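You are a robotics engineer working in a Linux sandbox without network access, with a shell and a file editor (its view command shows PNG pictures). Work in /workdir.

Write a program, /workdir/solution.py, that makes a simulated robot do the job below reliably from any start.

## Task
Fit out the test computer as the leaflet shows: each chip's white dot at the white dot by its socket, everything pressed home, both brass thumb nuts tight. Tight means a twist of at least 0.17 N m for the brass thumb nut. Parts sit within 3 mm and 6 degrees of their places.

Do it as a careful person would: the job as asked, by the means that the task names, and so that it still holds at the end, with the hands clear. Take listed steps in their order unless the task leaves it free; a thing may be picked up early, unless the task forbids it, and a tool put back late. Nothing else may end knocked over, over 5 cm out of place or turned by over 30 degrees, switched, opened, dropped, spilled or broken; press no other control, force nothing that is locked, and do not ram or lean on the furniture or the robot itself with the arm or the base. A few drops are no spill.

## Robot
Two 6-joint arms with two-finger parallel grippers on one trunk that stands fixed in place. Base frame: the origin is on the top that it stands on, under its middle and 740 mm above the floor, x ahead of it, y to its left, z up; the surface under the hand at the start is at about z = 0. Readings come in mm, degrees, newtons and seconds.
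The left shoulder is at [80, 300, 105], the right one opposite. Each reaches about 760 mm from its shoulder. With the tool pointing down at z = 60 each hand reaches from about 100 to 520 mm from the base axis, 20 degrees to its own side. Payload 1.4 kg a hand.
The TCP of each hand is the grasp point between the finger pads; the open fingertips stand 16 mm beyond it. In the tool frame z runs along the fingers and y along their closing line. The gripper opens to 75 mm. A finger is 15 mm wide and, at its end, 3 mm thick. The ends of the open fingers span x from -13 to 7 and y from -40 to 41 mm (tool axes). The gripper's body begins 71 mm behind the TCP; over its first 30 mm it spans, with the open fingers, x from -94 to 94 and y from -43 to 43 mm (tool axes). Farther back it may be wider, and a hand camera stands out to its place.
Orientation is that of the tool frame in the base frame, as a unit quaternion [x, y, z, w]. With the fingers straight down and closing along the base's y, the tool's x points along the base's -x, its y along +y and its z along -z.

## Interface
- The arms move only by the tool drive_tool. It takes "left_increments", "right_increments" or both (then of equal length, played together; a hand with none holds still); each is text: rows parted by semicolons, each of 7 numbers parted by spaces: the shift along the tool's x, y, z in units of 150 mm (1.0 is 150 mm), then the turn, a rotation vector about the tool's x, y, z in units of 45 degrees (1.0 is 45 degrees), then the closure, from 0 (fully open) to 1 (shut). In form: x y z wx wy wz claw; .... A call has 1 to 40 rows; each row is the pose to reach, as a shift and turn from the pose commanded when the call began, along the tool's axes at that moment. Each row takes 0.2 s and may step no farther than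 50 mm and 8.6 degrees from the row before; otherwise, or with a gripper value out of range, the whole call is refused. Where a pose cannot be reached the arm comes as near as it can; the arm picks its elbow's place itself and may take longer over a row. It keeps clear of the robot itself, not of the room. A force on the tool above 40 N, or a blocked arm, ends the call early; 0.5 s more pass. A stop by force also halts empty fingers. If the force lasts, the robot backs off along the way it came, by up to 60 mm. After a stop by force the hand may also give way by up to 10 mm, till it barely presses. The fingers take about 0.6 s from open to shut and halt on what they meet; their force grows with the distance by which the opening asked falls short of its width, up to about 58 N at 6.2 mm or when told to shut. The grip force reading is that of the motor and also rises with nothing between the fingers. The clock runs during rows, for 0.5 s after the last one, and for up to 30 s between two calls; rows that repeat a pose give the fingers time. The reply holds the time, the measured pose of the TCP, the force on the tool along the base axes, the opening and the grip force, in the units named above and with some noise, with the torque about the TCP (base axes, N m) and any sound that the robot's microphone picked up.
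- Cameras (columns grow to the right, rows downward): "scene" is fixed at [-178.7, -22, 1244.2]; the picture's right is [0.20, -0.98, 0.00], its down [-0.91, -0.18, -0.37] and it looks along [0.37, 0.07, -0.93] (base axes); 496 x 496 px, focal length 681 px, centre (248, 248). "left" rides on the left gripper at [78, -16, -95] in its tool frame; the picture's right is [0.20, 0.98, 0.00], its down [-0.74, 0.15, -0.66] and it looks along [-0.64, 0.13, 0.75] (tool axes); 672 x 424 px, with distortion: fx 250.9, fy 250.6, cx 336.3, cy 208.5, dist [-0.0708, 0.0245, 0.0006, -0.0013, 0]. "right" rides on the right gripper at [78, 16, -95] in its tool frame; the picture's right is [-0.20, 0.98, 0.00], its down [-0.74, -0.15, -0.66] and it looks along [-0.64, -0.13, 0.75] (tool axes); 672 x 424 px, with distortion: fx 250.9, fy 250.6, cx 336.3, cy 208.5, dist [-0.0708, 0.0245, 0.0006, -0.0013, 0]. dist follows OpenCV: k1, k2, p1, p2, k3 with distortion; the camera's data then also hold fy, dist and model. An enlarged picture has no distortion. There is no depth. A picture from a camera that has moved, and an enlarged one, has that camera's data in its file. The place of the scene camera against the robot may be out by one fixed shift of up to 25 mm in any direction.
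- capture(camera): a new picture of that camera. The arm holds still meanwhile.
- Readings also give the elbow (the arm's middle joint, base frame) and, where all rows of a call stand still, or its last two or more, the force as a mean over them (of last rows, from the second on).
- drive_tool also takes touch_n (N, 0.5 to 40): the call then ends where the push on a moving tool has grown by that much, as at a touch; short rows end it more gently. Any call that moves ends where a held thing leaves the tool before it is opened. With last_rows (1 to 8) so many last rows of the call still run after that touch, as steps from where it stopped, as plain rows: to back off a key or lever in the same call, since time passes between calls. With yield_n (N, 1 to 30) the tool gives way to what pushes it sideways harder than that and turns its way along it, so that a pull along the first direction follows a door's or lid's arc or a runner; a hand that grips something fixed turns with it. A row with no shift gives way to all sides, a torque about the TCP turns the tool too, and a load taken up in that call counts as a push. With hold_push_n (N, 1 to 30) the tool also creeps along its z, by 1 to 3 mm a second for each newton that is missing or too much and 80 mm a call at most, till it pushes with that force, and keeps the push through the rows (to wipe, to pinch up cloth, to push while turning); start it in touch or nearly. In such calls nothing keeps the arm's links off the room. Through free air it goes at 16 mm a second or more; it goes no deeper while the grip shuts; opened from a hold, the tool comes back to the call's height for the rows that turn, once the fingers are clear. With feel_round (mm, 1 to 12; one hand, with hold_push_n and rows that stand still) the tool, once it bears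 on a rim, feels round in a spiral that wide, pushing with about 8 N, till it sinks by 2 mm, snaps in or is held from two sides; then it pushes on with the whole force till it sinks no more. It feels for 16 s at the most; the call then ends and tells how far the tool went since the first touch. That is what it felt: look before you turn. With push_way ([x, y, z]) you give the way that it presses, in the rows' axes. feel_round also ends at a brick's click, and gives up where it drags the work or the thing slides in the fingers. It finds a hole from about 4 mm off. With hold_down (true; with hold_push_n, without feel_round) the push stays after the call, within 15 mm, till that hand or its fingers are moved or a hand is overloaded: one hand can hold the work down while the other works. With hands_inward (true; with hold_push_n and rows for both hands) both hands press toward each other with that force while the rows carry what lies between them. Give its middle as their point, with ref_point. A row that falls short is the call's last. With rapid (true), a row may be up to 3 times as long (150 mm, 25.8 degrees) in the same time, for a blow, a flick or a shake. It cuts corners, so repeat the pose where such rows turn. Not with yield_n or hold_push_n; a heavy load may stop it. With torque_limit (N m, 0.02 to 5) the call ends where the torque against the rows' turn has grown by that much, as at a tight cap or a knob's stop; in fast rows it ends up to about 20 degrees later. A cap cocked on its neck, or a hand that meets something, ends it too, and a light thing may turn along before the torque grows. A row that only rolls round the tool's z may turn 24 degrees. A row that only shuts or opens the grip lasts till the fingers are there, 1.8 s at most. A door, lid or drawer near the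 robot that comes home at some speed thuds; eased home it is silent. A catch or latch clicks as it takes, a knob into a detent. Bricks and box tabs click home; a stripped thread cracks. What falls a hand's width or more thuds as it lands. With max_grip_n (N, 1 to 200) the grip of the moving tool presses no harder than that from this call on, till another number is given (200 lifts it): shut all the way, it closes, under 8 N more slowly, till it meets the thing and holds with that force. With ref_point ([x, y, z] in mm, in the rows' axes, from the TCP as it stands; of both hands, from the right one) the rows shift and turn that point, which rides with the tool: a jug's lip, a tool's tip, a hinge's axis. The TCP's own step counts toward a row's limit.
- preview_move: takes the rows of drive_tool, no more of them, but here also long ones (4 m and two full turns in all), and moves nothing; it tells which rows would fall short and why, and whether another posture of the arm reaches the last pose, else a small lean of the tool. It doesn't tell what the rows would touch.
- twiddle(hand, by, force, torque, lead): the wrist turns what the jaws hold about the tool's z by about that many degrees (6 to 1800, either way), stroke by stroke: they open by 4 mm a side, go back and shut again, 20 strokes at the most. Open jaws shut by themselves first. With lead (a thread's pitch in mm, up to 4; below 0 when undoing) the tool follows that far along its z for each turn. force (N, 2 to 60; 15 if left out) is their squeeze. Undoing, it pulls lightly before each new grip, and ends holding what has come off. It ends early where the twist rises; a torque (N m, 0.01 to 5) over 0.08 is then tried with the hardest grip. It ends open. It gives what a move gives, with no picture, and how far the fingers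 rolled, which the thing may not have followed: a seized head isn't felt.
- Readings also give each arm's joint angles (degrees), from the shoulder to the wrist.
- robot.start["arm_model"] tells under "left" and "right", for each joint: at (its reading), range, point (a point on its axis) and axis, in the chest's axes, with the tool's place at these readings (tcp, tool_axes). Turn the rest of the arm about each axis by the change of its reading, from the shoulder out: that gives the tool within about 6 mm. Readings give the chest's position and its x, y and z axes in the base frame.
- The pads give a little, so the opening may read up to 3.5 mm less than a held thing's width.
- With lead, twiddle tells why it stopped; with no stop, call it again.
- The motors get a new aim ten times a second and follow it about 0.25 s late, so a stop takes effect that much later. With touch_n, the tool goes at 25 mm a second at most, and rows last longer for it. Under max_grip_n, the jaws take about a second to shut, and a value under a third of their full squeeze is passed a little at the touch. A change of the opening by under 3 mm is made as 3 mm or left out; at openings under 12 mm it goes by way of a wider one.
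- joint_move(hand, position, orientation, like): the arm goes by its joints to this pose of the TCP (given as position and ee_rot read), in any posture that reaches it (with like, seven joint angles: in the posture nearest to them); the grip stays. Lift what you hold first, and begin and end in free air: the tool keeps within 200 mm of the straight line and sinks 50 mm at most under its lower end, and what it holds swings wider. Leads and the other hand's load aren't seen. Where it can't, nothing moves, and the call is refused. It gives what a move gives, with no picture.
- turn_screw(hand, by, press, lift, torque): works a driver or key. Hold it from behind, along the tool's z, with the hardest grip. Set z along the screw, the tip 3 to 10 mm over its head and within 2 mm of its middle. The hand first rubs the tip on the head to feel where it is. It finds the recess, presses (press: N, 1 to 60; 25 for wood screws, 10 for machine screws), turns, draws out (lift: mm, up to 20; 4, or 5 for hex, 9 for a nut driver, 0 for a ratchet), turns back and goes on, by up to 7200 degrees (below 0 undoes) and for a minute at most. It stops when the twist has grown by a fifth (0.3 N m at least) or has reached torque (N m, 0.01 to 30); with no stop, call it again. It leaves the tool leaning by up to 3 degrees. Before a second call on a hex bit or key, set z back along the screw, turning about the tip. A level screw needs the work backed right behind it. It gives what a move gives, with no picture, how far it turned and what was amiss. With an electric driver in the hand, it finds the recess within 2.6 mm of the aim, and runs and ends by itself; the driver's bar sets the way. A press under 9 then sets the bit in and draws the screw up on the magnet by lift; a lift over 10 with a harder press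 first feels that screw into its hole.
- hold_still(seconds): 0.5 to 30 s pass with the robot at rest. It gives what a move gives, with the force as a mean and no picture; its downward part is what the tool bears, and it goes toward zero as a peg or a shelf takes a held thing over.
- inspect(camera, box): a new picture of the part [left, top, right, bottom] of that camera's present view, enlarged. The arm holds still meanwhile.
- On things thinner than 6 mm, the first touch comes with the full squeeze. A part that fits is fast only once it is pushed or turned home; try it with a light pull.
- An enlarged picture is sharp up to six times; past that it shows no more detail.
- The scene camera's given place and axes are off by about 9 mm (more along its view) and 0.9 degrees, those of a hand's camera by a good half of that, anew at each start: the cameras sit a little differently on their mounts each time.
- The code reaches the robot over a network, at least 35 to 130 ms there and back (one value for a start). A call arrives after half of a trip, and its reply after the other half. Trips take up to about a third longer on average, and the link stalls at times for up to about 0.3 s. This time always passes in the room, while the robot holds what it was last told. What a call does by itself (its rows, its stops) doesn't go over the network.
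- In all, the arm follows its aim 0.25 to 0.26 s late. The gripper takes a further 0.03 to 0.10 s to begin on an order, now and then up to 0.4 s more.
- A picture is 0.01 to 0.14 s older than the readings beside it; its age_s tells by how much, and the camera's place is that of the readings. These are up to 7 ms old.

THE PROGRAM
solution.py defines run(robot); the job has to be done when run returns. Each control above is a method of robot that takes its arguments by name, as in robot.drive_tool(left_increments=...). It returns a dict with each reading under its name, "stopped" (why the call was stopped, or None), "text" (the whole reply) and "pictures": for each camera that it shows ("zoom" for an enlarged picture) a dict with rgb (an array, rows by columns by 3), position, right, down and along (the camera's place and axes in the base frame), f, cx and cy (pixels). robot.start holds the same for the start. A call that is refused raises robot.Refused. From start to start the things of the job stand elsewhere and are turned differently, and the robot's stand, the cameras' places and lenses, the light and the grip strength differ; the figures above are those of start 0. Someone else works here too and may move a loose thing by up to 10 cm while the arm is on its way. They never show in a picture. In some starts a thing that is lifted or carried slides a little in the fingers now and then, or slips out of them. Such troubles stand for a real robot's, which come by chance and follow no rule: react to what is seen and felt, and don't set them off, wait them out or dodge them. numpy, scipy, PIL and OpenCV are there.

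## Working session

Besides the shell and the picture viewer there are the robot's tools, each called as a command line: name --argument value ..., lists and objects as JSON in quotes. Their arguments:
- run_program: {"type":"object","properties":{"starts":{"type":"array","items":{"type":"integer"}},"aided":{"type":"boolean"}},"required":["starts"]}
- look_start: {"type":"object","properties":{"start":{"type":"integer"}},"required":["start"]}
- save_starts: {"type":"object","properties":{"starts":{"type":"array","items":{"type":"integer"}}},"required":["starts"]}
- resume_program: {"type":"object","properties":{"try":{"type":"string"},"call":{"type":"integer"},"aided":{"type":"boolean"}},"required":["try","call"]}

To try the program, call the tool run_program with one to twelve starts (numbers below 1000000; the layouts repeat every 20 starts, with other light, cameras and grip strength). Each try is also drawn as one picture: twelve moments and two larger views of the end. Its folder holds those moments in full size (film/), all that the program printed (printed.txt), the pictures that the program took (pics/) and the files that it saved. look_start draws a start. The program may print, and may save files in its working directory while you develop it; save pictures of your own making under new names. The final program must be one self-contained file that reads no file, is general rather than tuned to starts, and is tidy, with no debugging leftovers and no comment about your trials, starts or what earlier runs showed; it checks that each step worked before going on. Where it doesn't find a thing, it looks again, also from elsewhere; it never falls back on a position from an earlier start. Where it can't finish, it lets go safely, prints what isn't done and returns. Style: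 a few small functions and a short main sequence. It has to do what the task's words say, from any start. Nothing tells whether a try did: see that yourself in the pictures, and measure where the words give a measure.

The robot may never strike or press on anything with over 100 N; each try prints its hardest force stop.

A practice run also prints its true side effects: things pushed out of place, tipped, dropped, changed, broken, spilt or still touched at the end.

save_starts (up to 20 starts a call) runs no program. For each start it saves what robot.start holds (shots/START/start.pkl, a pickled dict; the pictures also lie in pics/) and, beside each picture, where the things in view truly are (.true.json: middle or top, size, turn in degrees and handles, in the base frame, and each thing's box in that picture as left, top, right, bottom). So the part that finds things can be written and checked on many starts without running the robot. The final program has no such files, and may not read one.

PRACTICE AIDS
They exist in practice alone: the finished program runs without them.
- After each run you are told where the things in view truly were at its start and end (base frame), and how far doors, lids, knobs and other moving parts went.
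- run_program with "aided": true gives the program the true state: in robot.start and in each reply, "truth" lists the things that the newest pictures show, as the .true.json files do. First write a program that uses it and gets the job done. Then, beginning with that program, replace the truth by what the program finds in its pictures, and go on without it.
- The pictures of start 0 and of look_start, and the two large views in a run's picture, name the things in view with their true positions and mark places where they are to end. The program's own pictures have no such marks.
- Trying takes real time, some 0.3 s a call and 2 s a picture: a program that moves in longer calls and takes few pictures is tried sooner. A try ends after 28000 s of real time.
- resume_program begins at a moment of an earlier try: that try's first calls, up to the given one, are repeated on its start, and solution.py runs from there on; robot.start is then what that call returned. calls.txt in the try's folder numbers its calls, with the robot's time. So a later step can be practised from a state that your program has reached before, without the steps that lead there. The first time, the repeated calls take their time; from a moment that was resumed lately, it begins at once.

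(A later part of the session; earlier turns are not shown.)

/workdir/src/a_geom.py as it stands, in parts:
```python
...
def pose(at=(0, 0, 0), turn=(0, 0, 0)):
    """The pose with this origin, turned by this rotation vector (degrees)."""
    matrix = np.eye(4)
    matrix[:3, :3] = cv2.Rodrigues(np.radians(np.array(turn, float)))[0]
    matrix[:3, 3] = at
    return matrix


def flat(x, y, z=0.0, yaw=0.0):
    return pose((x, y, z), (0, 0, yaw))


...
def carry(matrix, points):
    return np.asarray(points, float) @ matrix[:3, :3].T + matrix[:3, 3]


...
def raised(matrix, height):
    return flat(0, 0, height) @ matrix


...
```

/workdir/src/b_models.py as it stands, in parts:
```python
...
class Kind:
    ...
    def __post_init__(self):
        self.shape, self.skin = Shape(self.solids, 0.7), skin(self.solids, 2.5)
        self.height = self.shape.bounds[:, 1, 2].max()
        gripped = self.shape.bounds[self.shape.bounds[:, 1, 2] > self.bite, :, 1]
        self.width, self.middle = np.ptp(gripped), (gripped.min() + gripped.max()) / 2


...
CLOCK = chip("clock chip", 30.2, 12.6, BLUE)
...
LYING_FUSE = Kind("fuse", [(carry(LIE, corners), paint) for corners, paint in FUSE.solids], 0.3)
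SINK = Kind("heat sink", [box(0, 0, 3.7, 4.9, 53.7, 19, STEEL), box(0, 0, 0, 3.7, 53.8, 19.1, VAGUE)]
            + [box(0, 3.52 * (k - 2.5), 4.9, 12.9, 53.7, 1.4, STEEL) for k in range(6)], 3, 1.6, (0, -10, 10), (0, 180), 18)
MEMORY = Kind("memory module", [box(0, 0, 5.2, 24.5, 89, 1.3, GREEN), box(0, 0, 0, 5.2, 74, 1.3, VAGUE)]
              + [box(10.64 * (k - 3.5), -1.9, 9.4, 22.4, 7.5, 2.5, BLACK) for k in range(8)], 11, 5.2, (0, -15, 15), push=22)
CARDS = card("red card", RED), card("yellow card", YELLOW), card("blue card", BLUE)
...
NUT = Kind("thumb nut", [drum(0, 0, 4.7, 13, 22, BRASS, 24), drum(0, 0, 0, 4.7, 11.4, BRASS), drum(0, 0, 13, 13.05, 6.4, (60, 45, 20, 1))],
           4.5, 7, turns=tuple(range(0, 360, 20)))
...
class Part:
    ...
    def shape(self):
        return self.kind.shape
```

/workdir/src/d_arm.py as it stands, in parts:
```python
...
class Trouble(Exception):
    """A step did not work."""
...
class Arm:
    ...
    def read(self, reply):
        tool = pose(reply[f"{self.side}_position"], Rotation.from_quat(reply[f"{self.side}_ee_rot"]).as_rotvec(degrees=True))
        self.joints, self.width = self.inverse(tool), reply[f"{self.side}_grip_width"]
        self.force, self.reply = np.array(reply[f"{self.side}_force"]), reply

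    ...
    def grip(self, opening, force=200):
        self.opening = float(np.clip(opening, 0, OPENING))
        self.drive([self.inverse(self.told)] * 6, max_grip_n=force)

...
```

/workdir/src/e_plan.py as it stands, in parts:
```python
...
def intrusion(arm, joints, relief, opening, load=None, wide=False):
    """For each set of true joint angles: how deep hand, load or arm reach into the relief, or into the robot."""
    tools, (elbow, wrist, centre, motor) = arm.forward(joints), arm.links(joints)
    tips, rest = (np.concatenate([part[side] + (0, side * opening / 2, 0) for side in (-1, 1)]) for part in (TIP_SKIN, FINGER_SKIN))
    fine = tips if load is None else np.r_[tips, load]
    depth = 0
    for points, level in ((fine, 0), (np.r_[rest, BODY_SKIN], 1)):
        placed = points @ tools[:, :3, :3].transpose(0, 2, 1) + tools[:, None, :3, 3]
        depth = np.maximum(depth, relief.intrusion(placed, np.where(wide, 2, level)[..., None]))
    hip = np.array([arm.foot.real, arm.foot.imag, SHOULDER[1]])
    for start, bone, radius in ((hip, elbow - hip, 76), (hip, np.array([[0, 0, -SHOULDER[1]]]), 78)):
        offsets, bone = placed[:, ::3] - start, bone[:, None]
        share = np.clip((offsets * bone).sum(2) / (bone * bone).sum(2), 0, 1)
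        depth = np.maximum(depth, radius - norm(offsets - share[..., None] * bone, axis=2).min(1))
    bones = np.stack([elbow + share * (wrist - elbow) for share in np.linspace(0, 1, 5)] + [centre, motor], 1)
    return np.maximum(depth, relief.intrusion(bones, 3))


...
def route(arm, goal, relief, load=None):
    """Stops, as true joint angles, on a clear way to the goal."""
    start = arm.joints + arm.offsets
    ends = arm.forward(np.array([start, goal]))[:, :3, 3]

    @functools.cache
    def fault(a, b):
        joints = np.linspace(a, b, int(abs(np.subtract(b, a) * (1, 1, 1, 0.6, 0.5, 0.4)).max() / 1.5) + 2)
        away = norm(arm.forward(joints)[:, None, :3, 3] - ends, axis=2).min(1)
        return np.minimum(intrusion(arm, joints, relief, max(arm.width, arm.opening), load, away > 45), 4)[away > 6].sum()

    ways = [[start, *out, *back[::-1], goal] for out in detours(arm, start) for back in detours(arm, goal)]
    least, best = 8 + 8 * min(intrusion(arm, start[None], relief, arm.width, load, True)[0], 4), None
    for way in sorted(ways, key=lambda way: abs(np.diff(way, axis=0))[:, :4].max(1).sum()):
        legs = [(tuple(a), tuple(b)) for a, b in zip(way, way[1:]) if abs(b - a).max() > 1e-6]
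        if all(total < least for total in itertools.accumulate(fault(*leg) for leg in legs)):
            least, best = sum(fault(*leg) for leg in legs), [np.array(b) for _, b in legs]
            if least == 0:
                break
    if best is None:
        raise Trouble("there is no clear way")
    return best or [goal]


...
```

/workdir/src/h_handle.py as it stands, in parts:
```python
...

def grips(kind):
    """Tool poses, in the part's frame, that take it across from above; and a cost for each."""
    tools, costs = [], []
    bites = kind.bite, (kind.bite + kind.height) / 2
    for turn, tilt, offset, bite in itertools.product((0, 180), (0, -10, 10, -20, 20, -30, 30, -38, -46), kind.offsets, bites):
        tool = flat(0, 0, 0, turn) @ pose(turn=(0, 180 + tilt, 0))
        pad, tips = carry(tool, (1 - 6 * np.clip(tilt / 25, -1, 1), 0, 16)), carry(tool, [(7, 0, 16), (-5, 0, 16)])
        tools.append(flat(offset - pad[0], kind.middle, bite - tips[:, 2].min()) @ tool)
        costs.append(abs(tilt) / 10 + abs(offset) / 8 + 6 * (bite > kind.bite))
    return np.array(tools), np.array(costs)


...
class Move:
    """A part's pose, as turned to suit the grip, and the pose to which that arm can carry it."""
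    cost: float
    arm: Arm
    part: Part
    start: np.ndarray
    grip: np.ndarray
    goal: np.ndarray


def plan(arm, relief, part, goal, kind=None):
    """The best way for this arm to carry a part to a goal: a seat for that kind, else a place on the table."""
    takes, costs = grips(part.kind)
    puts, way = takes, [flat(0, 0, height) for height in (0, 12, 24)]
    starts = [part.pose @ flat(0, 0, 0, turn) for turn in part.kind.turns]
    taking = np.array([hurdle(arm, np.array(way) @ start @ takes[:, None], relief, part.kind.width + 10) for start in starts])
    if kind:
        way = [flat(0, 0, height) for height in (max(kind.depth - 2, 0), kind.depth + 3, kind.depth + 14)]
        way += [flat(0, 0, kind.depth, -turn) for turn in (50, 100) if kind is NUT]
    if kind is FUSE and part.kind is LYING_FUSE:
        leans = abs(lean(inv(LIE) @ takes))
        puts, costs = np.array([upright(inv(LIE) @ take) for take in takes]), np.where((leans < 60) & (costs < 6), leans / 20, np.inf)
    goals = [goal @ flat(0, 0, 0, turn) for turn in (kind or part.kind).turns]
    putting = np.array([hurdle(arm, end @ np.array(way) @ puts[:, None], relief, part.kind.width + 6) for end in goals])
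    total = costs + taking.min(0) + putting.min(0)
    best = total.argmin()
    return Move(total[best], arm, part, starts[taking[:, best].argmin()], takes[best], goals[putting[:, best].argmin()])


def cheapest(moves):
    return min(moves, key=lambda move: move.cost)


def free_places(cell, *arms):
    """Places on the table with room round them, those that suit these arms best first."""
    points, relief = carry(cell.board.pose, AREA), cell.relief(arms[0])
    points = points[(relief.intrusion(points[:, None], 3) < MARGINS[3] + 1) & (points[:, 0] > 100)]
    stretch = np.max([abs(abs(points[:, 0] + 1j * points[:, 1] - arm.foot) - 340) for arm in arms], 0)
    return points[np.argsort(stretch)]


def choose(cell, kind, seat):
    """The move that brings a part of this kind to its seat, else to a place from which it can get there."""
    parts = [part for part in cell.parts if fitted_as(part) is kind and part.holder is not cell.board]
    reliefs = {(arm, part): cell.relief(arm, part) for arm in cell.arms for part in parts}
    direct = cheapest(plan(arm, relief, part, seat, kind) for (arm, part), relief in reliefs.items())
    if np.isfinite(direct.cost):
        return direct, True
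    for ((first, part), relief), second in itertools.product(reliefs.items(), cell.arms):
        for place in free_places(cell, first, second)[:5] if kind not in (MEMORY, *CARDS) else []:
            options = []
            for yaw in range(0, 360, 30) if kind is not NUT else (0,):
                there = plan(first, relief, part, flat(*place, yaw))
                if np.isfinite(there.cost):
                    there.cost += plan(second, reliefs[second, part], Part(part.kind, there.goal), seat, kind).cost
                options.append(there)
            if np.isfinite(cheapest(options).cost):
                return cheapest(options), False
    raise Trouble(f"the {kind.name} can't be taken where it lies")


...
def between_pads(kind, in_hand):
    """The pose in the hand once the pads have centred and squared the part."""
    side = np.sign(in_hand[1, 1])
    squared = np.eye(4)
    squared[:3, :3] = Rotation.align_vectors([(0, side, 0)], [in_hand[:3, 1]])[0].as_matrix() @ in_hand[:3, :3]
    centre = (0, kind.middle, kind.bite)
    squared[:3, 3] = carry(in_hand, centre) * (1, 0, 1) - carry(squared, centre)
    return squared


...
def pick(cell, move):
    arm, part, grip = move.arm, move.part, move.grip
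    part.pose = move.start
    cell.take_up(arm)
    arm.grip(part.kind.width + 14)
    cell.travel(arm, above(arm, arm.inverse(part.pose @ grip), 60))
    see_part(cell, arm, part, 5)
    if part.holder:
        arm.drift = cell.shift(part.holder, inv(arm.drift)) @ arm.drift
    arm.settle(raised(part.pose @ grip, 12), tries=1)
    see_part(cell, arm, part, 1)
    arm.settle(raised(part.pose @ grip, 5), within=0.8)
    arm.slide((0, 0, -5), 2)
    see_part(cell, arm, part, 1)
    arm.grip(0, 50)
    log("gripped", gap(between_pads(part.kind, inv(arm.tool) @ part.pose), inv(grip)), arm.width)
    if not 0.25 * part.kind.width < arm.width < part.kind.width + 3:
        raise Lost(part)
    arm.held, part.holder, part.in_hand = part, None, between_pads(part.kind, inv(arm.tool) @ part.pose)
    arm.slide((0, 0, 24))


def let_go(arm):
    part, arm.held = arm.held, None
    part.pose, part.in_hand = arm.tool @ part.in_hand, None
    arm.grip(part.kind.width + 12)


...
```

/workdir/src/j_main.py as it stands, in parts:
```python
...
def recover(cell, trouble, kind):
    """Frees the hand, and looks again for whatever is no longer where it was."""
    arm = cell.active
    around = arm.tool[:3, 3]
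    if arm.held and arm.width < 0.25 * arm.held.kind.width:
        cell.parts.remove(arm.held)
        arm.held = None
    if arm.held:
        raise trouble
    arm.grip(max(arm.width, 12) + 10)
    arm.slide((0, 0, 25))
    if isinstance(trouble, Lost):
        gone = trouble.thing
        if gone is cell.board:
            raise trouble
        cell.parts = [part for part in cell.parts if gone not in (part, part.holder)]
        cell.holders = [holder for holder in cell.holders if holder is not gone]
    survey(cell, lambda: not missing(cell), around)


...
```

```bash
cd /workdir; python - <<'EOF'
def sub(f,a,b,n=1):
    s=open(f).read(); assert s.count(a)>=1,(f,a); open(f,'w').write(s.replace(a,b) if n==0 else s.replace(a,b,n))
sub('src/e_plan.py','(hip, elbow - hip, 76)','(hip, elbow - hip, 50)')
sub('src/b_models.py','''        gripped = self.shape.bounds[self.shape.bounds[:, 1, 2] > self.bite, :, 1]
        self.width, self.middle = np.ptp(gripped), (gripped.min() + gripped.max()) / 2
''','''        gripped = self.shape.bounds[self.shape.bounds[:, 1, 2] > self.bite, :, :2].reshape(-1, 2)
        (self.length, self.width), self.middle = np.ptp(gripped, axis=0), (gripped.min(0) + gripped.max(0)) / 2
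''')
f='src/h_handle.py'
sub(f,'''def grips(kind):
    """Tool poses, in the part's frame, that take it across from above; and a cost for each."""
    tools, costs = [], []
    bites = kind.bite, (kind.bite + kind.height) / 2
    for turn, tilt, offset, bite in itertools.product((0, 180), (0, -10, 10, -20, 20, -30, 30, -38, -46), kind.offsets, bites):
        tool = flat(0, 0, 0, turn) @ pose(turn=(0, 180 + tilt, 0))
        pad, tips = carry(tool, (1 - 6 * np.clip(tilt / 25, -1, 1), 0, 16)), carry(tool, [(7, 0, 16), (-5, 0, 16)])
        tools.append(flat(offset - pad[0], kind.middle, bite - tips[:, 2].min()) @ tool)
        costs.append(abs(tilt) / 10 + abs(offset) / 8 + 6 * (bite > kind.bite))
    return np.array(tools), np.array(costs)
''','''@functools.cache
def grips(kind, by_ends):
    """Tool poses, in the part's frame, that take it from above by its sides or by its ends; and a cost for each."""
    tools, costs = [], []
    spots = [kind.middle] if by_ends else [(offset, kind.middle[1]) for offset in kind.offsets]
    tilts, bites = (0, -10, 10, -20, 20, -30, 30, -38, -46), (kind.bite, (kind.bite + kind.height) / 2)
    for turn, tilt, (x, y), bite in itertools.product((0, 180), tilts, spots, bites):
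        tool = flat(0, 0, 0, turn + 90 * by_ends) @ pose(turn=(0, 180 + tilt, 0))
        pad, tips = carry(tool, (1 - 6 * np.clip(tilt / 25, -1, 1), 0, 16)), carry(tool, [(7, 0, 16), (-5, 0, 16)])
        tools.append(flat(x - pad[0], y - pad[1], bite - tips[:, 2].min()) @ tool)
        costs.append(abs(tilt) / 10 + abs(x) / 8 + 6 * (bite > kind.bite))
    return np.array(tools), np.array(costs)
''')
sub(f,'''    grip: np.ndarray
    goal: np.ndarray


def plan(arm, relief, part, goal, kind=None):''','''    grip: np.ndarray
    width: float
    goal: np.ndarray


def plan(arm, relief, part, goal, kind=None, by_ends=False):''')
sub(f,"    takes, costs = grips(part.kind)\n","    (takes, costs), width = grips(part.kind, by_ends), part.kind.length if by_ends else part.kind.width\n")
sub(f,"relief, part.kind.width + 10) for start","relief, width + 10) for start")
sub(f,"relief, part.kind.width + 6) for end","relief, width + 6) for end")
sub(f,"takes[best], goals[","takes[best], width, goals[")
sub(f,'''    for ((first, part), relief), second in itertools.product(reliefs.items(), cell.arms):
        for place in free_places(cell, first, second)[:5] if kind not in (MEMORY, *CARDS) else []:
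            options = []
            for yaw in range(0, 360, 30) if kind is not NUT else (0,):
                there = plan(first, relief, part, flat(*place, yaw))
                if np.isfinite(there.cost):
                    there.cost += plan(second, reliefs[second, part], Part(part.kind, there.goal), seat, kind).cost
                options.append(there)
            if np.isfinite(cheapest(options).cost):
                return cheapest(options), False
    raise Trouble(f"the {kind.name} can't be taken where it lies")
''','''    lifts = [(plan(arm, relief, part, raised(part.pose, 12), None, by_ends).cost + 3 * by_ends, by_ends, arm, part)
             for (arm, part), relief in reliefs.items() for by_ends in {False, part.kind.length < OPENING - 15}]
    for cost, by_ends, first, part in sorted(lifts, key=lambda lift: lift[0]):
        for second in cell.arms if np.isfinite(cost) and kind not in (MEMORY, *CARDS) else []:
            for place in free_places(cell, first, second)[:6]:
                options = [plan(first, reliefs[first, part], part, flat(*place, yaw), None, by_ends)
                           for yaw in range(0, 360 // len(part.kind.turns), 30)]
                for there in options:
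                    if np.isfinite(there.cost):
                        there.cost += plan(second, reliefs[second, part], Part(part.kind, there.goal), seat, kind).cost
                if np.isfinite(cheapest(options).cost):
                    return cheapest(options), False
    raise Trouble(f"the {kind.name} can't be taken where it lies")
''')
sub(f,'''    side = np.sign(in_hand[1, 1])
    squared = np.eye(4)
    squared[:3, :3] = Rotation.align_vectors([(0, side, 0)], [in_hand[:3, 1]])[0].as_matrix() @ in_hand[:3, :3]
    centre = (0, kind.middle, kind.bite)
''','''    axis, squared, centre = in_hand[:3, abs(in_hand[1, :2]).argmax()], np.eye(4), (*kind.middle, kind.bite)
    squared[:3, :3] = Rotation.align_vectors([(0, np.sign(axis[1]), 0)], [axis])[0].as_matrix() @ in_hand[:3, :3]
''')
sub(f,"    arm.grip(part.kind.width + 14)","    arm.grip(move.width + 14)")
sub(f,"    if not 0.25 * part.kind.width < arm.width < part.kind.width + 3:","    if not 0.15 * move.width < arm.width < move.width + 3:")
sub(f,"    arm.grip(part.kind.width + 12)","    arm.grip(arm.width + 12)")
sub('src/j_main.py',"arm.width < 0.25 * arm.held.kind.width","arm.width < 0.15 * arm.held.kind.width")
EOF
python -c "
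from dev import *
print([(k.name,k.length,k.width,k.middle) for k in (LYING_FUSE,MEMORY,CARDS[0],NUT,SINK,CLOCK)])"
```

```text
[('fuse', np.float64(18.819339100692094), np.float64(19.1), array([8.29, 0.  ])), ('memory module', np.float64(89.0), np.float64(3.8), array([ 0.  , -1.25])), ('red card', np.float64(100.0), np.float64(1.6), array([0., 0.])), ('thumb nut', np.float64(22.0), np.float64(22.0), array([0., 0.])), ('heat sink', np.float64(53.8), np.float64(19.1), array([0., 0.])), ('clock chip', np.float64(30.2), np.float64(15.8), array([0., 0.]))]
```

run_program --starts '[2,3,4,5,9,10,11,13,15,16,17,19]'

```text
start 2: the program ran to its end; ended at 217 s after 104 calls; force stops 0; side effects: none; picture: runs/041_start2/film.png
truly, at the start (base frame, mm): card clamp bar middle [479.0, 227.0, 4.0], turned -16.0 degrees; processor chip middle [255.0, 386.0, 16.0], turned -83.0 degrees; video chip middle [340.0, 438.0, 16.0], turned 97.0 degrees; test rom chip middle [246.0, 459.0, 16.0], turned 97.0 degrees; test rom chip middle [292.0, 458.0, 16.0], turned -83.0 degrees; clock chip middle [300.0, 390.0, 18.0], turned -83.0 degrees; heat sink middle [81.0, 447.0, 6.0], turned 29.0 degrees; blade fuse middle [146.0, 128.0, 3.0], turned 146.0 degrees; blade fuse middle [358.0, 357.0, 3.0], turned 45.0 degrees; memory module middle [158.0, -41.0, 20.0], turned -96.0 degrees; memory module middle [186.0, -44.0, 20.0], turned -96.0 degrees; memory module middle [214.0, -47.0, 20.0], turned -96.0 degrees; memory module middle [242.0, -50.0, 20.0], turned -96.0 degrees; blue plug-in card middle [311.0, -57.0, 41.0], turned -96.0 degrees; yellow plug-in card middle [345.0, -61.0, 41.0], turned -96.0 degrees; red plug-in card middle [277.0, -54.0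, 41.0], turned -96.0 degrees
truly, at the end (base frame, mm): card clamp bar middle [479.0, 227.0, 4.0], turned -16.0 degrees; processor chip middle [255.0, 386.0, 16.0], turned -83.0 degrees; video chip middle [340.0, 438.0, 16.0], turned 97.0 degrees; test rom chip middle [292.0, 458.0, 16.0], turned -83.0 degrees; clock chip middle [300.0, 390.0, 18.0], turned -83.0 degrees; blade fuse middle [146.0, 128.0, 3.0], turned 146.0 degrees; blade fuse middle [358.0, 357.0, 3.0], turned 45.0 degrees; memory module middle [158.0, -41.0, 20.0], turned -96.0 degrees; memory module middle [186.0, -44.0, 20.0], turned -96.0 degrees; memory module middle [214.0, -47.0, 20.0], turned -96.0 degrees; memory module middle [242.0, -50.0, 20.0], turned -96.0 degrees; blue plug-in card middle [311.0, -57.0, 41.0], turned -96.0 degrees; yellow plug-in card middle [345.0, -61.0, 41.0], turned -96.0 degrees; red plug-in card middle [277.0, -54.0, 41.0], turned -96.0 degrees; brass thumb nut middle [466.0, 114.0, 7.0], turned 24.0 degrees; brass thumb nut middle [449.0, 35.0, 7.0], turned -5.0 degrees
missing []
calls 104 robot s 217 real 390 (in calls 210) cpu 51

start 3: the program ran to its end; ended at 205 s after 101 calls; force stops 0; side effects: none; picture: runs/041_start3/film.png
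truly, at the start (base frame, mm): card clamp bar middle [488.0, 53.0, 4.0], turned 132.0 degrees; processor chip middle [203.0, 541.0, 16.0], turned -102.0 degrees; video chip middle [299.0, 563.0, 16.0], turned 78.0 degrees; test rom chip middle [217.0, 614.0, 16.0], turned 78.0 degrees; test rom chip middle [260.0, 598.0, 16.0], turned -102.0 degrees; clock chip middle [246.0, 531.0, 18.0], turned -102.0 degrees; heat sink middle [456.0, 429.0, 6.0], turned -64.0 degrees; blade fuse middle [165.0, 352.0, 3.0], turned -64.0 degrees; blade fuse middle [437.0, 571.0, 3.0], turned -161.0 degrees; memory module middle [164.0, 63.0, 20.0], turned -83.0 degrees; memory module middle [191.0, 67.0, 20.0], turned -83.0 degrees; memory module middle [219.0, 70.0, 20.0], turned -83.0 degrees; memory module middle [247.0, 74.0, 20.0], turned -83.0 degrees; blue plug-in card middle [316.0, 83.0, 41.0], turned -83.0 degrees; yellow plug-in card middle [350.0, 87.0, 41.0], turned -83.0 degrees; red plug-in card middle [282.0, 79.0, 41.0], turned -83.0 degrees
truly, at the end (base frame, mm): card clamp bar middle [488.0, 53.0, 4.0], turned 132.0 degrees; processor chip middle [203.0, 541.0, 16.0], turned -102.0 degrees; video chip middle [299.0, 563.0, 16.0], turned 78.0 degrees; test rom chip middle [217.0, 614.0, 16.0], turned 78.0 degrees; test rom chip middle [260.0, 598.0, 16.0], turned -102.0 degrees; clock chip middle [246.0, 531.0, 18.0], turned -102.0 degrees; heat sink middle [456.0, 429.0, 6.0], turned -64.0 degrees; blade fuse middle [165.0, 352.0, 3.0], turned -64.0 degrees; blade fuse middle [437.0, 571.0, 3.0], turned -161.0 degrees; memory module middle [164.0, 63.0, 20.0], turned -83.0 degrees; memory module middle [191.0, 67.0, 20.0], turned -83.0 degrees; memory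 module middle [219.0, 70.0, 20.0], turned -83.0 degrees; memory module middle [247.0, 74.0, 20.0], turned -83.0 degrees; blue plug-in card middle [316.0, 83.0, 41.0], turned -83.0 degrees; yellow plug-in card middle [350.0, 87.0, 41.0], turned -83.0 degrees; red plug-in card middle [282.0, 79.0, 41.0], turned -83.0 degrees
missing []
calls 101 robot s 205 real 396 (in calls 223) cpu 52

start 4: the program ran to its end; ended at 220 s after 112 calls; force stops 0; side effects: none; picture: runs/041_start4/film.png
truly, at the start (base frame, mm): card clamp bar middle [463.0, 92.0, 4.0], turned 8.0 degrees; processor chip middle [235.0, 256.0, 16.0], turned -101.0 degrees; video chip middle [331.0, 280.0, 16.0], turned 79.0 degrees; test rom chip middle [249.0, 329.0, 16.0], turned 79.0 degrees; test rom chip middle [292.0, 314.0, 16.0], turned -101.0 degrees; clock chip middle [279.0, 247.0, 18.0], turned -101.0 degrees; heat sink middle [532.0, 330.0, 6.0], turned -73.0 degrees; blade fuse middle [467.0, 247.0, 3.0], turned 121.0 degrees; blade fuse middle [155.0, 254.0, 3.0], turned -51.0 degrees; memory module middle [189.0, -211.0, 20.0], turned -85.0 degrees; memory module middle [217.0, -209.0, 20.0], turned -85.0 degrees; memory module middle [245.0, -207.0, 20.0], turned -85.0 degrees; memory module middle [273.0, -204.0, 20.0], turned -85.0 degrees; blue plug-in card middle [342.0, -199.0, 41.0], turned -85.0 degrees; yellow plug-in card middle [376.0, -196.0, 41.0], turned -85.0 degrees; red plug-in card middle [308.0, -201.0, 41.0], turned -85.0 degrees
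truly, at the end (base frame, mm): card clamp bar middle [463.0, 92.0, 4.0], turned 8.0 degrees; processor chip middle [235.0, 256.0, 16.0], turned -101.0 degrees; video chip middle [331.0, 280.0, 16.0], turned 79.0 degrees; test rom chip middle [292.0, 314.0, 16.0], turned -101.0 degrees; heat sink middle [532.0, 330.0, 6.0], turned -73.0 degrees; blade fuse middle [467.0, 247.0, 3.0], turned 121.0 degrees; blade fuse middle [155.0, 254.0, 3.0], turned -51.0 degrees; memory module middle [189.0, -211.0, 20.0], turned -85.0 degrees; memory module middle [217.0, -209.0, 20.0], turned -85.0 degrees; memory module middle [245.0, -207.0, 20.0], turned -85.0 degrees; memory module middle [273.0, -204.0, 20.0], turned -85.0 degrees; blue plug-in card middle [342.0, -199.0, 41.0], turned -85.0 degrees; yellow plug-in card middle [376.0, -196.0, 41.0], turned -85.0 degrees; red plug-in card middle [308.0, -201.0, 41.0], turned -85.0 degrees; brass thumb nut middle [467.0, -89.0, 7.0], turned -80.0 degrees; brass thumb nut middle [460.0, -153.0, 7.0], turned 114.0 degrees
missing []
calls 112 robot s 219 real 394 (in calls 212) cpu 53

start 5: the program ran to its end; ended at 252 s after 120 calls; force stops 0; side effects: none; picture: runs/041_start5/film.png
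truly, at the start (base frame, mm): card clamp bar middle [464.0, 65.0, 4.0], turned -12.0 degrees; processor chip middle [233.0, 273.0, 16.0], turned -97.0 degrees; video chip middle [328.0, 302.0, 16.0], turned 83.0 degrees; test rom chip middle [243.0, 346.0, 16.0], turned 83.0 degrees; test rom chip middle [287.0, 334.0, 16.0], turned -97.0 degrees; clock chip middle [278.0, 266.0, 18.0], turned -97.0 degrees; heat sink middle [487.0, 285.0, 6.0], turned -128.0 degrees; blade fuse middle [489.0, 213.0, 3.0], turned 84.0 degrees; blade fuse middle [86.0, 84.0, 3.0], turned 151.0 degrees; memory module middle [269.0, -258.0, 20.0], turned -74.0 degrees; memory module middle [295.0, -251.0, 20.0], turned -74.0 degrees; memory module middle [322.0, -243.0, 20.0], turned -74.0 degrees; memory module middle [349.0, -235.0, 20.0], turned -74.0 degrees; blue plug-in card middle [416.0, -216.0, 41.0], turned -74.0 degrees; yellow plug-in card middle [449.0, -206.0, 41.0], turned -74.0 degrees; red plug-in card middle [384.0, -225.0, 41.0], turned -74.0 degrees
truly, at the end (base frame, mm): card clamp bar middle [464.0, 65.0, 4.0], turned -12.0 degrees; processor chip middle [233.0, 273.0, 16.0], turned -97.0 degrees; video chip middle [328.0, 302.0, 16.0], turned 83.0 degrees; test rom chip middle [243.0, 346.0, 16.0], turned 83.0 degrees; test rom chip middle [287.0, 334.0, 16.0], turned -97.0 degrees; clock chip middle [278.0, 266.0, 18.0], turned -97.0 degrees; heat sink middle [487.0, 285.0, 6.0], turned -128.0 degrees; blade fuse middle [489.0, 213.0, 3.0], turned 84.0 degrees; blade fuse middle [86.0, 84.0, 3.0], turned 151.0 degrees; memory module middle [269.0, -258.0, 20.0], turned -74.0 degrees; memory module middle [295.0, -251.0, 20.0], turned -74.0 degrees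; memory module middle [322.0, -243.0, 20.0], turned -74.0 degrees; memory module middle [349.0, -235.0, 20.0], turned -74.0 degrees; blue plug-in card middle [416.0, -216.0, 41.0], turned -74.0 degrees; yellow plug-in card middle [449.0, -206.0, 41.0], turned -74.0 degrees; red plug-in card middle [384.0, -225.0, 41.0], turned -74.0 degrees
missing []
calls 120 robot s 252 real 434 (in calls 230) cpu 63

start 9: the program ran to its end; ended at 200 s after 101 calls; force stops 0; side effects: none; picture: runs/041_start9/film.png
truly, at the start (base frame, mm): card clamp bar middle [466.0, 159.0, 4.0], turned 174.0 degrees; processor chip middle [240.0, 222.0, 16.0], turned -90.0 degrees; video chip middle [330.0, 263.0, 16.0], turned 90.0 degrees; test rom chip middle [240.0, 296.0, 16.0], turned 90.0 degrees; test rom chip middle [285.0, 289.0, 16.0], turned -90.0 degrees; clock chip middle [285.0, 221.0, 18.0], turned -90.0 degrees; heat sink middle [340.0, 380.0, 6.0], turned 10.0 degrees; blade fuse middle [363.0, 181.0, 3.0], turned -69.0 degrees; memory module middle [208.0, -200.0, 20.0], turned -102.0 degrees; memory module middle [235.0, -206.0, 20.0], turned -102.0 degrees; memory module middle [262.0, -211.0, 20.0], turned -102.0 degrees; blue plug-in card middle [331.0, -225.0, 41.0], turned -102.0 degrees; yellow plug-in card middle [364.0, -232.0, 41.0], turned -102.0 degrees; red plug-in card middle [297.0, -219.0, 41.0], turned -102.0 degrees; brass thumb nut middle [456.0, -41.0, 7.0], turned 53.0 degrees; brass thumb nut middle [453.0, -93.0, 7.0], turned -10.0 degrees
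truly, at the end (base frame, mm): card clamp bar middle [466.0, 159.0, 4.0], turned 174.0 degrees; processor chip middle [240.0, 222.0, 16.0], turned -90.0 degrees; video chip middle [330.0, 263.0, 16.0], turned 90.0 degrees; test rom chip middle [240.0, 296.0, 16.0], turned 90.0 degrees; test rom chip middle [285.0, 289.0, 16.0], turned -90.0 degrees; clock chip middle [285.0, 221.0, 18.0], turned -90.0 degrees; heat sink middle [340.0, 380.0, 6.0], turned 10.0 degrees; blade fuse middle [363.0, 181.0, 3.0], turned -69.0 degrees; memory module middle [208.0, -200.0, 20.0], turned -102.0 degrees; memory module middle [235.0, -206.0, 20.0], turned -102.0 degrees; memory module middle [262.0, -211.0, 20.0], turned -102.0 degrees; blue plug-in card middle [331.0, -225.0, 41.0], turned -102.0 degrees; yellow plug-in card middle [364.0, -232.0, 41.0], turned -102.0 degrees; red plug-in card middle [297.0, -219.0, 41.0], turned -102.0 degrees; brass thumb nut middle [456.0, -41.0, 7.0], turned 53.0 degrees; chip holder middle [315.0, 255.0, 8.0], turned -90.0 degrees
missing []
calls 101 robot s 200 real 362 (in calls 204) cpu 47

start 10: the program ran to its end; ended at 186 s after 105 calls; force stops 0; side effects: none; picture: runs/041_start10/film.png
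truly, at the start (base frame, mm): card clamp bar middle [467.0, 375.0, 4.0], turned 6.0 degrees; processor chip middle [123.0, 545.0, 16.0], turned -96.0 degrees; video chip middle [217.0, 575.0, 16.0], turned 84.0 degrees; test rom chip middle [131.0, 618.0, 16.0], turned 84.0 degrees; test rom chip middle [175.0, 606.0, 16.0], turned -96.0 degrees; clock chip middle [168.0, 539.0, 18.0], turned -96.0 degrees; heat sink middle [132.0, 379.0, 6.0], turned 172.0 degrees; blade fuse middle [134.0, 691.0, 3.0], turned -45.0 degrees; blade fuse middle [227.0, 492.0, 4.0], turned -166.0 degrees; memory module middle [181.0, 64.0, 20.0], turned -86.0 degrees; memory module middle [209.0, 66.0, 20.0], turned -86.0 degrees; memory module middle [237.0, 68.0, 20.0], turned -86.0 degrees; memory module middle [265.0, 71.0, 20.0], turned -86.0 degrees; blue plug-in card middle [334.0, 76.0, 41.0], turned -86.0 degrees; yellow plug-in card middle [368.0, 78.0, 41.0], turned -86.0 degrees; red plug-in card middle [301.0, 73.0, 41.0], turned -86.0 degrees
truly, at the end (base frame, mm): card clamp bar middle [467.0, 375.0, 4.0], turned 6.0 degrees; processor chip middle [123.0, 545.0, 16.0], turned -96.0 degrees; video chip middle [217.0, 575.0, 16.0], turned 84.0 degrees; test rom chip middle [131.0, 618.0, 16.0], turned 84.0 degrees; test rom chip middle [175.0, 606.0, 16.0], turned -96.0 degrees; blade fuse middle [134.0, 691.0, 3.0], turned -45.0 degrees; blade fuse middle [227.0, 492.0, 4.0], turned -166.0 degrees; memory module middle [181.0, 64.0, 20.0], turned -86.0 degrees; memory module middle [209.0, 66.0, 20.0], turned -86.0 degrees; memory module middle [237.0, 68.0, 20.0], turned -86.0 degrees; memory module middle [265.0, 71.0, 20.0], turned -86.0 degrees; blue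 plug-in card middle [334.0, 76.0, 41.0], turned -86.0 degrees; yellow plug-in card middle [368.0, 78.0, 41.0], turned -86.0 degrees; red plug-in card middle [301.0, 73.0, 41.0], turned -86.0 degrees; brass thumb nut middle [450.0, 245.0, 7.0], turned -74.0 degrees; brass thumb nut middle [449.0, 147.0, 7.0], turned 15.0 degrees
missing []
calls 105 robot s 185 real 371 (in calls 183) cpu 56

start 11: the program ran to its end; ended at 214 s after 103 calls; force stops 0; side effects: none; picture: runs/041_start11/film.png
truly, at the start (base frame, mm): card clamp bar middle [83.0, 100.0, 4.0], turned 127.0 degrees; processor chip middle [172.0, 376.0, 16.0], turned -83.0 degrees; video chip middle [257.0, 427.0, 16.0], turned 97.0 degrees; test rom chip middle [164.0, 449.0, 16.0], turned 97.0 degrees; test rom chip middle [209.0, 448.0, 16.0], turned -83.0 degrees; clock chip middle [217.0, 380.0, 18.0], turned -83.0 degrees; heat sink middle [413.0, 299.0, 6.0], turned -165.0 degrees; blade fuse middle [-23.0, 412.0, 3.0], turned -52.0 degrees; blade fuse middle [126.0, 233.0, 3.0], turned 89.0 degrees; memory module middle [167.0, -54.0, 20.0], turned -108.0 degrees; memory module middle [194.0, -63.0, 20.0], turned -108.0 degrees; memory module middle [221.0, -71.0, 20.0], turned -108.0 degrees; memory module middle [247.0, -80.0, 20.0], turned -108.0 degrees; blue plug-in card middle [314.0, -101.0, 41.0], turned -108.0 degrees; yellow plug-in card middle [346.0, -111.0, 41.0], turned -108.0 degrees; red plug-in card middle [281.0, -91.0, 41.0], turned -108.0 degrees
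truly, at the end (base frame, mm): card clamp bar middle [83.0, 100.0, 4.0], turned 127.0 degrees; processor chip middle [172.0, 376.0, 16.0], turned -83.0 degrees; video chip middle [257.0, 427.0, 16.0], turned 97.0 degrees; test rom chip middle [164.0, 449.0, 16.0], turned 97.0 degrees; test rom chip middle [209.0, 448.0, 16.0], turned -83.0 degrees; clock chip middle [217.0, 380.0, 18.0], turned -83.0 degrees; heat sink middle [413.0, 299.0, 6.0], turned -165.0 degrees; blade fuse middle [-23.0, 412.0, 3.0], turned -52.0 degrees; memory module middle [167.0, -54.0, 20.0], turned -108.0 degrees; memory module middle [194.0, -63.0, 20.0], turned -108.0 degrees; memory module middle [221.0, -71.0, 20.0], turned -108.0 degrees; memory module middle [247.0, -80.0, 20.0], turned -108.0 degrees; blue plug-in card middle [314.0, -101.0, 41.0], turned -108.0 degrees; yellow plug-in card middle [346.0, -111.0, 41.0], turned -108.0 degrees; red plug-in card middle [281.0, -91.0, 41.0], turned -108.0 degrees; brass thumb nut middle [403.0, 111.0, 7.0], turned -23.0 degrees
missing []
calls 103 robot s 213 real 370 (in calls 195) cpu 53

start 13: the program ran to its end; ended at 210 s after 106 calls; force stops 0; side effects: none; picture: runs/041_start13/film.png
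truly, at the start (base frame, mm): card clamp bar middle [467.0, 111.0, 4.0], turned 20.0 degrees; processor chip middle [244.0, 211.0, 16.0], turned -86.0 degrees; video chip middle [331.0, 257.0, 16.0], turned 94.0 degrees; test rom chip middle [239.0, 284.0, 16.0], turned 94.0 degrees; test rom chip middle [285.0, 280.0, 16.0], turned -86.0 degrees; clock chip middle [289.0, 212.0, 18.0], turned -86.0 degrees; heat sink middle [474.0, 253.0, 6.0], turned -95.0 degrees; blade fuse middle [256.0, 391.0, 3.0], turned -31.0 degrees; blade fuse middle [164.0, 208.0, 3.0], turned -29.0 degrees; memory module middle [159.0, -190.0, 20.0], turned -86.0 degrees; memory module middle [187.0, -188.0, 20.0], turned -86.0 degrees; memory module middle [215.0, -186.0, 20.0], turned -86.0 degrees; memory module middle [242.0, -184.0, 20.0], turned -86.0 degrees; blue plug-in card middle [312.0, -179.0, 41.0], turned -86.0 degrees; yellow plug-in card middle [346.0, -177.0, 41.0], turned -86.0 degrees; red plug-in card middle [278.0, -181.0, 41.0], turned -86.0 degrees
truly, at the end (base frame, mm): card clamp bar middle [467.0, 111.0, 4.0], turned 20.0 degrees; processor chip middle [244.0, 211.0, 16.0], turned -86.0 degrees; video chip middle [331.0, 257.0, 16.0], turned 94.0 degrees; test rom chip middle [239.0, 284.0, 16.0], turned 94.0 degrees; test rom chip middle [285.0, 280.0, 16.0], turned -86.0 degrees; clock chip middle [289.0, 212.0, 18.0], turned -86.0 degrees; heat sink middle [474.0, 253.0, 6.0], turned -95.0 degrees; blade fuse middle [256.0, 391.0, 3.0], turned -31.0 degrees; blade fuse middle [164.0, 208.0, 3.0], turned -29.0 degrees; memory module middle [159.0, -190.0, 20.0], turned -86.0 degrees; memory module middle [187.0, -188.0, 20.0], turned -86.0 degrees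; memory module middle [215.0, -186.0, 20.0], turned -86.0 degrees; memory module middle [242.0, -184.0, 20.0], turned -86.0 degrees; blue plug-in card middle [312.0, -179.0, 41.0], turned -86.0 degrees; yellow plug-in card middle [346.0, -177.0, 41.0], turned -86.0 degrees; red plug-in card middle [278.0, -181.0, 41.0], turned -86.0 degrees
missing []
calls 106 robot s 209 real 366 (in calls 215) cpu 47

start 15: the program ran to its end; ended at 191 s after 97 calls; force stops 0; side effects: none; picture: runs/041_start15/film.png
truly, at the start (base frame, mm): card clamp bar middle [151.0, 489.0, 4.0], turned -139.0 degrees; processor chip middle [245.0, 593.0, 16.0], turned -106.0 degrees; video chip middle [343.0, 607.0, 16.0], turned 74.0 degrees; test rom chip middle [265.0, 664.0, 16.0], turned 74.0 degrees; test rom chip middle [307.0, 645.0, 16.0], turned -106.0 degrees; clock chip middle [288.0, 580.0, 18.0], turned -106.0 degrees; heat sink middle [137.0, 336.0, 6.0], turned 92.0 degrees; blade fuse middle [474.0, 453.0, 3.0], turned 146.0 degrees; blade fuse middle [415.0, 595.0, 9.0], turned 28.0 degrees; memory module middle [108.0, 87.0, 20.0], turned -95.0 degrees; memory module middle [136.0, 85.0, 20.0], turned -95.0 degrees; memory module middle [163.0, 82.0, 20.0], turned -95.0 degrees; memory module middle [191.0, 80.0, 20.0], turned -95.0 degrees; blue plug-in card middle [261.0, 74.0, 41.0], turned -95.0 degrees; yellow plug-in card middle [295.0, 71.0, 41.0], turned -95.0 degrees; red plug-in card middle [227.0, 77.0, 41.0], turned -95.0 degrees
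truly, at the end (base frame, mm): card clamp bar middle [151.0, 489.0, 4.0], turned -139.0 degrees; processor chip middle [245.0, 593.0, 16.0], turned -106.0 degrees; video chip middle [343.0, 607.0, 16.0], turned 74.0 degrees; test rom chip middle [265.0, 664.0, 16.0], turned 74.0 degrees; test rom chip middle [307.0, 645.0, 16.0], turned -106.0 degrees; clock chip middle [288.0, 580.0, 18.0], turned -106.0 degrees; blade fuse middle [474.0, 453.0, 3.0], turned 146.0 degrees; blade fuse middle [415.0, 595.0, 9.0], turned 28.0 degrees; memory module middle [108.0, 87.0, 20.0], turned -95.0 degrees; memory module middle [136.0, 85.0, 20.0], turned -95.0 degrees; memory module middle [163.0, 82.0, 20.0], turned -95.0 degrees; memory module middle [191.0, 80.0, 20.0], turned -95.0 degrees; blue plug-in card middle [261.0, 74.0, 41.0], turned -95.0 degrees; yellow plug-in card middle [295.0, 71.0, 41.0], turned -95.0 degrees; red plug-in card middle [227.0, 77.0, 41.0], turned -95.0 degrees; brass thumb nut middle [414.0, 161.0, 7.0], turned 139.0 degrees
missing []
calls 97 robot s 190 real 381 (in calls 197) cpu 52

start 16: the program ran to its end; ended at 263 s after 129 calls; force stops 0; side effects: none; picture: runs/041_start16/film.png
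truly, at the start (base frame, mm): card clamp bar middle [477.0, 44.0, 4.0], turned 1.0 degrees; processor chip middle [233.0, 204.0, 16.0], turned -86.0 degrees; video chip middle [320.0, 251.0, 16.0], turned 94.0 degrees; test rom chip middle [228.0, 278.0, 16.0], turned 94.0 degrees; test rom chip middle [273.0, 274.0, 16.0], turned -86.0 degrees; clock chip middle [278.0, 206.0, 18.0], turned -86.0 degrees; heat sink middle [384.0, 363.0, 6.0], turned -144.0 degrees; blade fuse middle [482.0, -5.0, 11.0], turned 159.0 degrees; blade fuse middle [447.0, 106.0, 3.0], turned 5.0 degrees; memory module middle [166.0, -205.0, 20.0], turned -85.0 degrees; memory module middle [194.0, -202.0, 20.0], turned -85.0 degrees; memory module middle [222.0, -200.0, 20.0], turned -85.0 degrees; memory module middle [250.0, -197.0, 20.0], turned -85.0 degrees; blue plug-in card middle [319.0, -191.0, 41.0], turned -85.0 degrees; yellow plug-in card middle [353.0, -187.0, 41.0], turned -85.0 degrees; red plug-in card middle [285.0, -194.0, 41.0], turned -85.0 degrees
truly, at the end (base frame, mm): card clamp bar middle [477.0, 44.0, 4.0], turned 1.0 degrees; video chip middle [320.0, 251.0, 16.0], turned 94.0 degrees; test rom chip middle [228.0, 278.0, 16.0], turned 94.0 degrees; test rom chip middle [273.0, 274.0, 16.0], turned -86.0 degrees; clock chip middle [278.0, 206.0, 18.0], turned -86.0 degrees; heat sink middle [384.0, 363.0, 6.0], turned -144.0 degrees; blade fuse middle [482.0, -5.0, 11.0], turned 159.0 degrees; blade fuse middle [447.0, 106.0, 3.0], turned 5.0 degrees; memory module middle [166.0, -205.0, 20.0], turned -85.0 degrees; memory module middle [194.0, -202.0, 20.0], turned -85.0 degrees; memory module middle [222.0, -200.0, 20.0], turned -85.0 degrees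; memory module middle [250.0, -197.0, 20.0], turned -85.0 degrees; blue plug-in card middle [319.0, -191.0, 41.0], turned -85.0 degrees; yellow plug-in card middle [353.0, -187.0, 41.0], turned -85.0 degrees; red plug-in card middle [285.0, -194.0, 41.0], turned -85.0 degrees; brass thumb nut middle [475.0, -45.0, 7.0], turned -90.0 degrees
missing ['yellow card']
calls 129 robot s 263 real 404 (in calls 217) cpu 60

start 17: the program ran to its end; ended at 232 s after 112 calls; force stops 0; side effects: none; picture: runs/041_start17/film.png
truly, at the start (base frame, mm): card clamp bar middle [451.0, 208.0, 4.0], turned 5.0 degrees; processor chip middle [197.0, 369.0, 16.0], turned -93.0 degrees; video chip middle [289.0, 404.0, 16.0], turned 87.0 degrees; test rom chip middle [201.0, 442.0, 16.0], turned 87.0 degrees; test rom chip middle [246.0, 433.0, 16.0], turned -93.0 degrees; clock chip middle [242.0, 365.0, 18.0], turned -93.0 degrees; heat sink middle [413.0, 514.0, 6.0], turned 10.0 degrees; blade fuse middle [418.0, 357.0, 3.0], turned -165.0 degrees; blade fuse middle [337.0, 498.0, 3.0], turned -59.0 degrees; memory module middle [165.0, -73.0, 20.0], turned -82.0 degrees; memory module middle [193.0, -69.0, 20.0], turned -82.0 degrees; memory module middle [221.0, -65.0, 20.0], turned -82.0 degrees; memory module middle [249.0, -61.0, 20.0], turned -82.0 degrees; blue plug-in card middle [318.0, -52.0, 41.0], turned -82.0 degrees; yellow plug-in card middle [351.0, -47.0, 41.0], turned -82.0 degrees; red plug-in card middle [284.0, -56.0, 41.0], turned -82.0 degrees
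truly, at the end (base frame, mm): card clamp bar middle [451.0, 208.0, 4.0], turned 5.0 degrees; processor chip middle [197.0, 369.0, 16.0], turned -93.0 degrees; video chip middle [289.0, 404.0, 16.0], turned 87.0 degrees; test rom chip middle [201.0, 442.0, 16.0], turned 87.0 degrees; test rom chip middle [246.0, 433.0, 16.0], turned -93.0 degrees; clock chip middle [242.0, 365.0, 18.0], turned -93.0 degrees; heat sink middle [413.0, 514.0, 6.0], turned 10.0 degrees; blade fuse middle [418.0, 357.0, 3.0], turned -165.0 degrees; blade fuse middle [337.0, 498.0, 3.0], turned -59.0 degrees; memory module middle [165.0, -73.0, 20.0], turned -82.0 degrees; memory module middle [193.0, -69.0, 20.0], turned -82.0 degrees; memory module middle [221.0, -65.0, 20.0], turned -82.0 degrees; memory module middle [249.0, -61.0, 20.0], turned -82.0 degrees; blue plug-in card middle [318.0, -52.0, 41.0], turned -82.0 degrees; yellow plug-in card middle [351.0, -47.0, 41.0], turned -82.0 degrees; red plug-in card middle [284.0, -56.0, 41.0], turned -82.0 degrees
missing []
calls 112 robot s 232 real 375 (in calls 194) cpu 53

start 19: the program ran to its end; ended at 227 s after 117 calls; force stops 0; side effects: none; picture: runs/041_start19/film.png
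truly, at the start (base frame, mm): card clamp bar middle [427.0, 225.0, 4.0], turned -14.0 degrees; processor chip middle [73.0, 457.0, 16.0], turned -88.0 degrees; video chip middle [162.0, 500.0, 16.0], turned 92.0 degrees; test rom chip middle [71.0, 531.0, 16.0], turned 92.0 degrees; test rom chip middle [116.0, 525.0, 16.0], turned -88.0 degrees; clock chip middle [118.0, 457.0, 18.0], turned -88.0 degrees; heat sink middle [304.0, 540.0, 6.0], turned -97.0 degrees; blade fuse middle [372.0, 481.0, 3.0], turned -97.0 degrees; blade fuse middle [110.0, 624.0, 3.0], turned -1.0 degrees; memory module middle [124.0, 62.0, 20.0], turned -100.0 degrees; memory module middle [152.0, 57.0, 20.0], turned -100.0 degrees; memory module middle [179.0, 52.0, 20.0], turned -100.0 degrees; memory module middle [207.0, 47.0, 20.0], turned -100.0 degrees; blue plug-in card middle [276.0, 36.0, 41.0], turned -100.0 degrees; yellow plug-in card middle [309.0, 30.0, 41.0], turned -100.0 degrees; red plug-in card middle [242.0, 41.0, 41.0], turned -100.0 degrees
truly, at the end (base frame, mm): card clamp bar middle [427.0, 225.0, 4.0], turned -14.0 degrees; processor chip middle [73.0, 457.0, 16.0], turned -88.0 degrees; video chip middle [162.0, 500.0, 16.0], turned 92.0 degrees; test rom chip middle [71.0, 531.0, 16.0], turned 92.0 degrees; test rom chip middle [116.0, 525.0, 16.0], turned -88.0 degrees; clock chip middle [118.0, 457.0, 18.0], turned -88.0 degrees; heat sink middle [304.0, 540.0, 6.0], turned -97.0 degrees; blade fuse middle [372.0, 481.0, 3.0], turned -97.0 degrees; blade fuse middle [110.0, 624.0, 3.0], turned -1.0 degrees; memory module middle [124.0, 62.0, 20.0], turned -100.0 degrees; memory module middle [152.0, 57.0, 20.0], turned -100.0 degrees; memory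 module middle [179.0, 52.0, 20.0], turned -100.0 degrees; memory module middle [207.0, 47.0, 20.0], turned -100.0 degrees; blue plug-in card middle [276.0, 36.0, 41.0], turned -100.0 degrees; yellow plug-in card middle [309.0, 30.0, 41.0], turned -100.0 degrees; red plug-in card middle [242.0, 41.0, 41.0], turned -100.0 degrees
missing []
calls 117 robot s 227 real 439 (in calls 229) cpu 67
```

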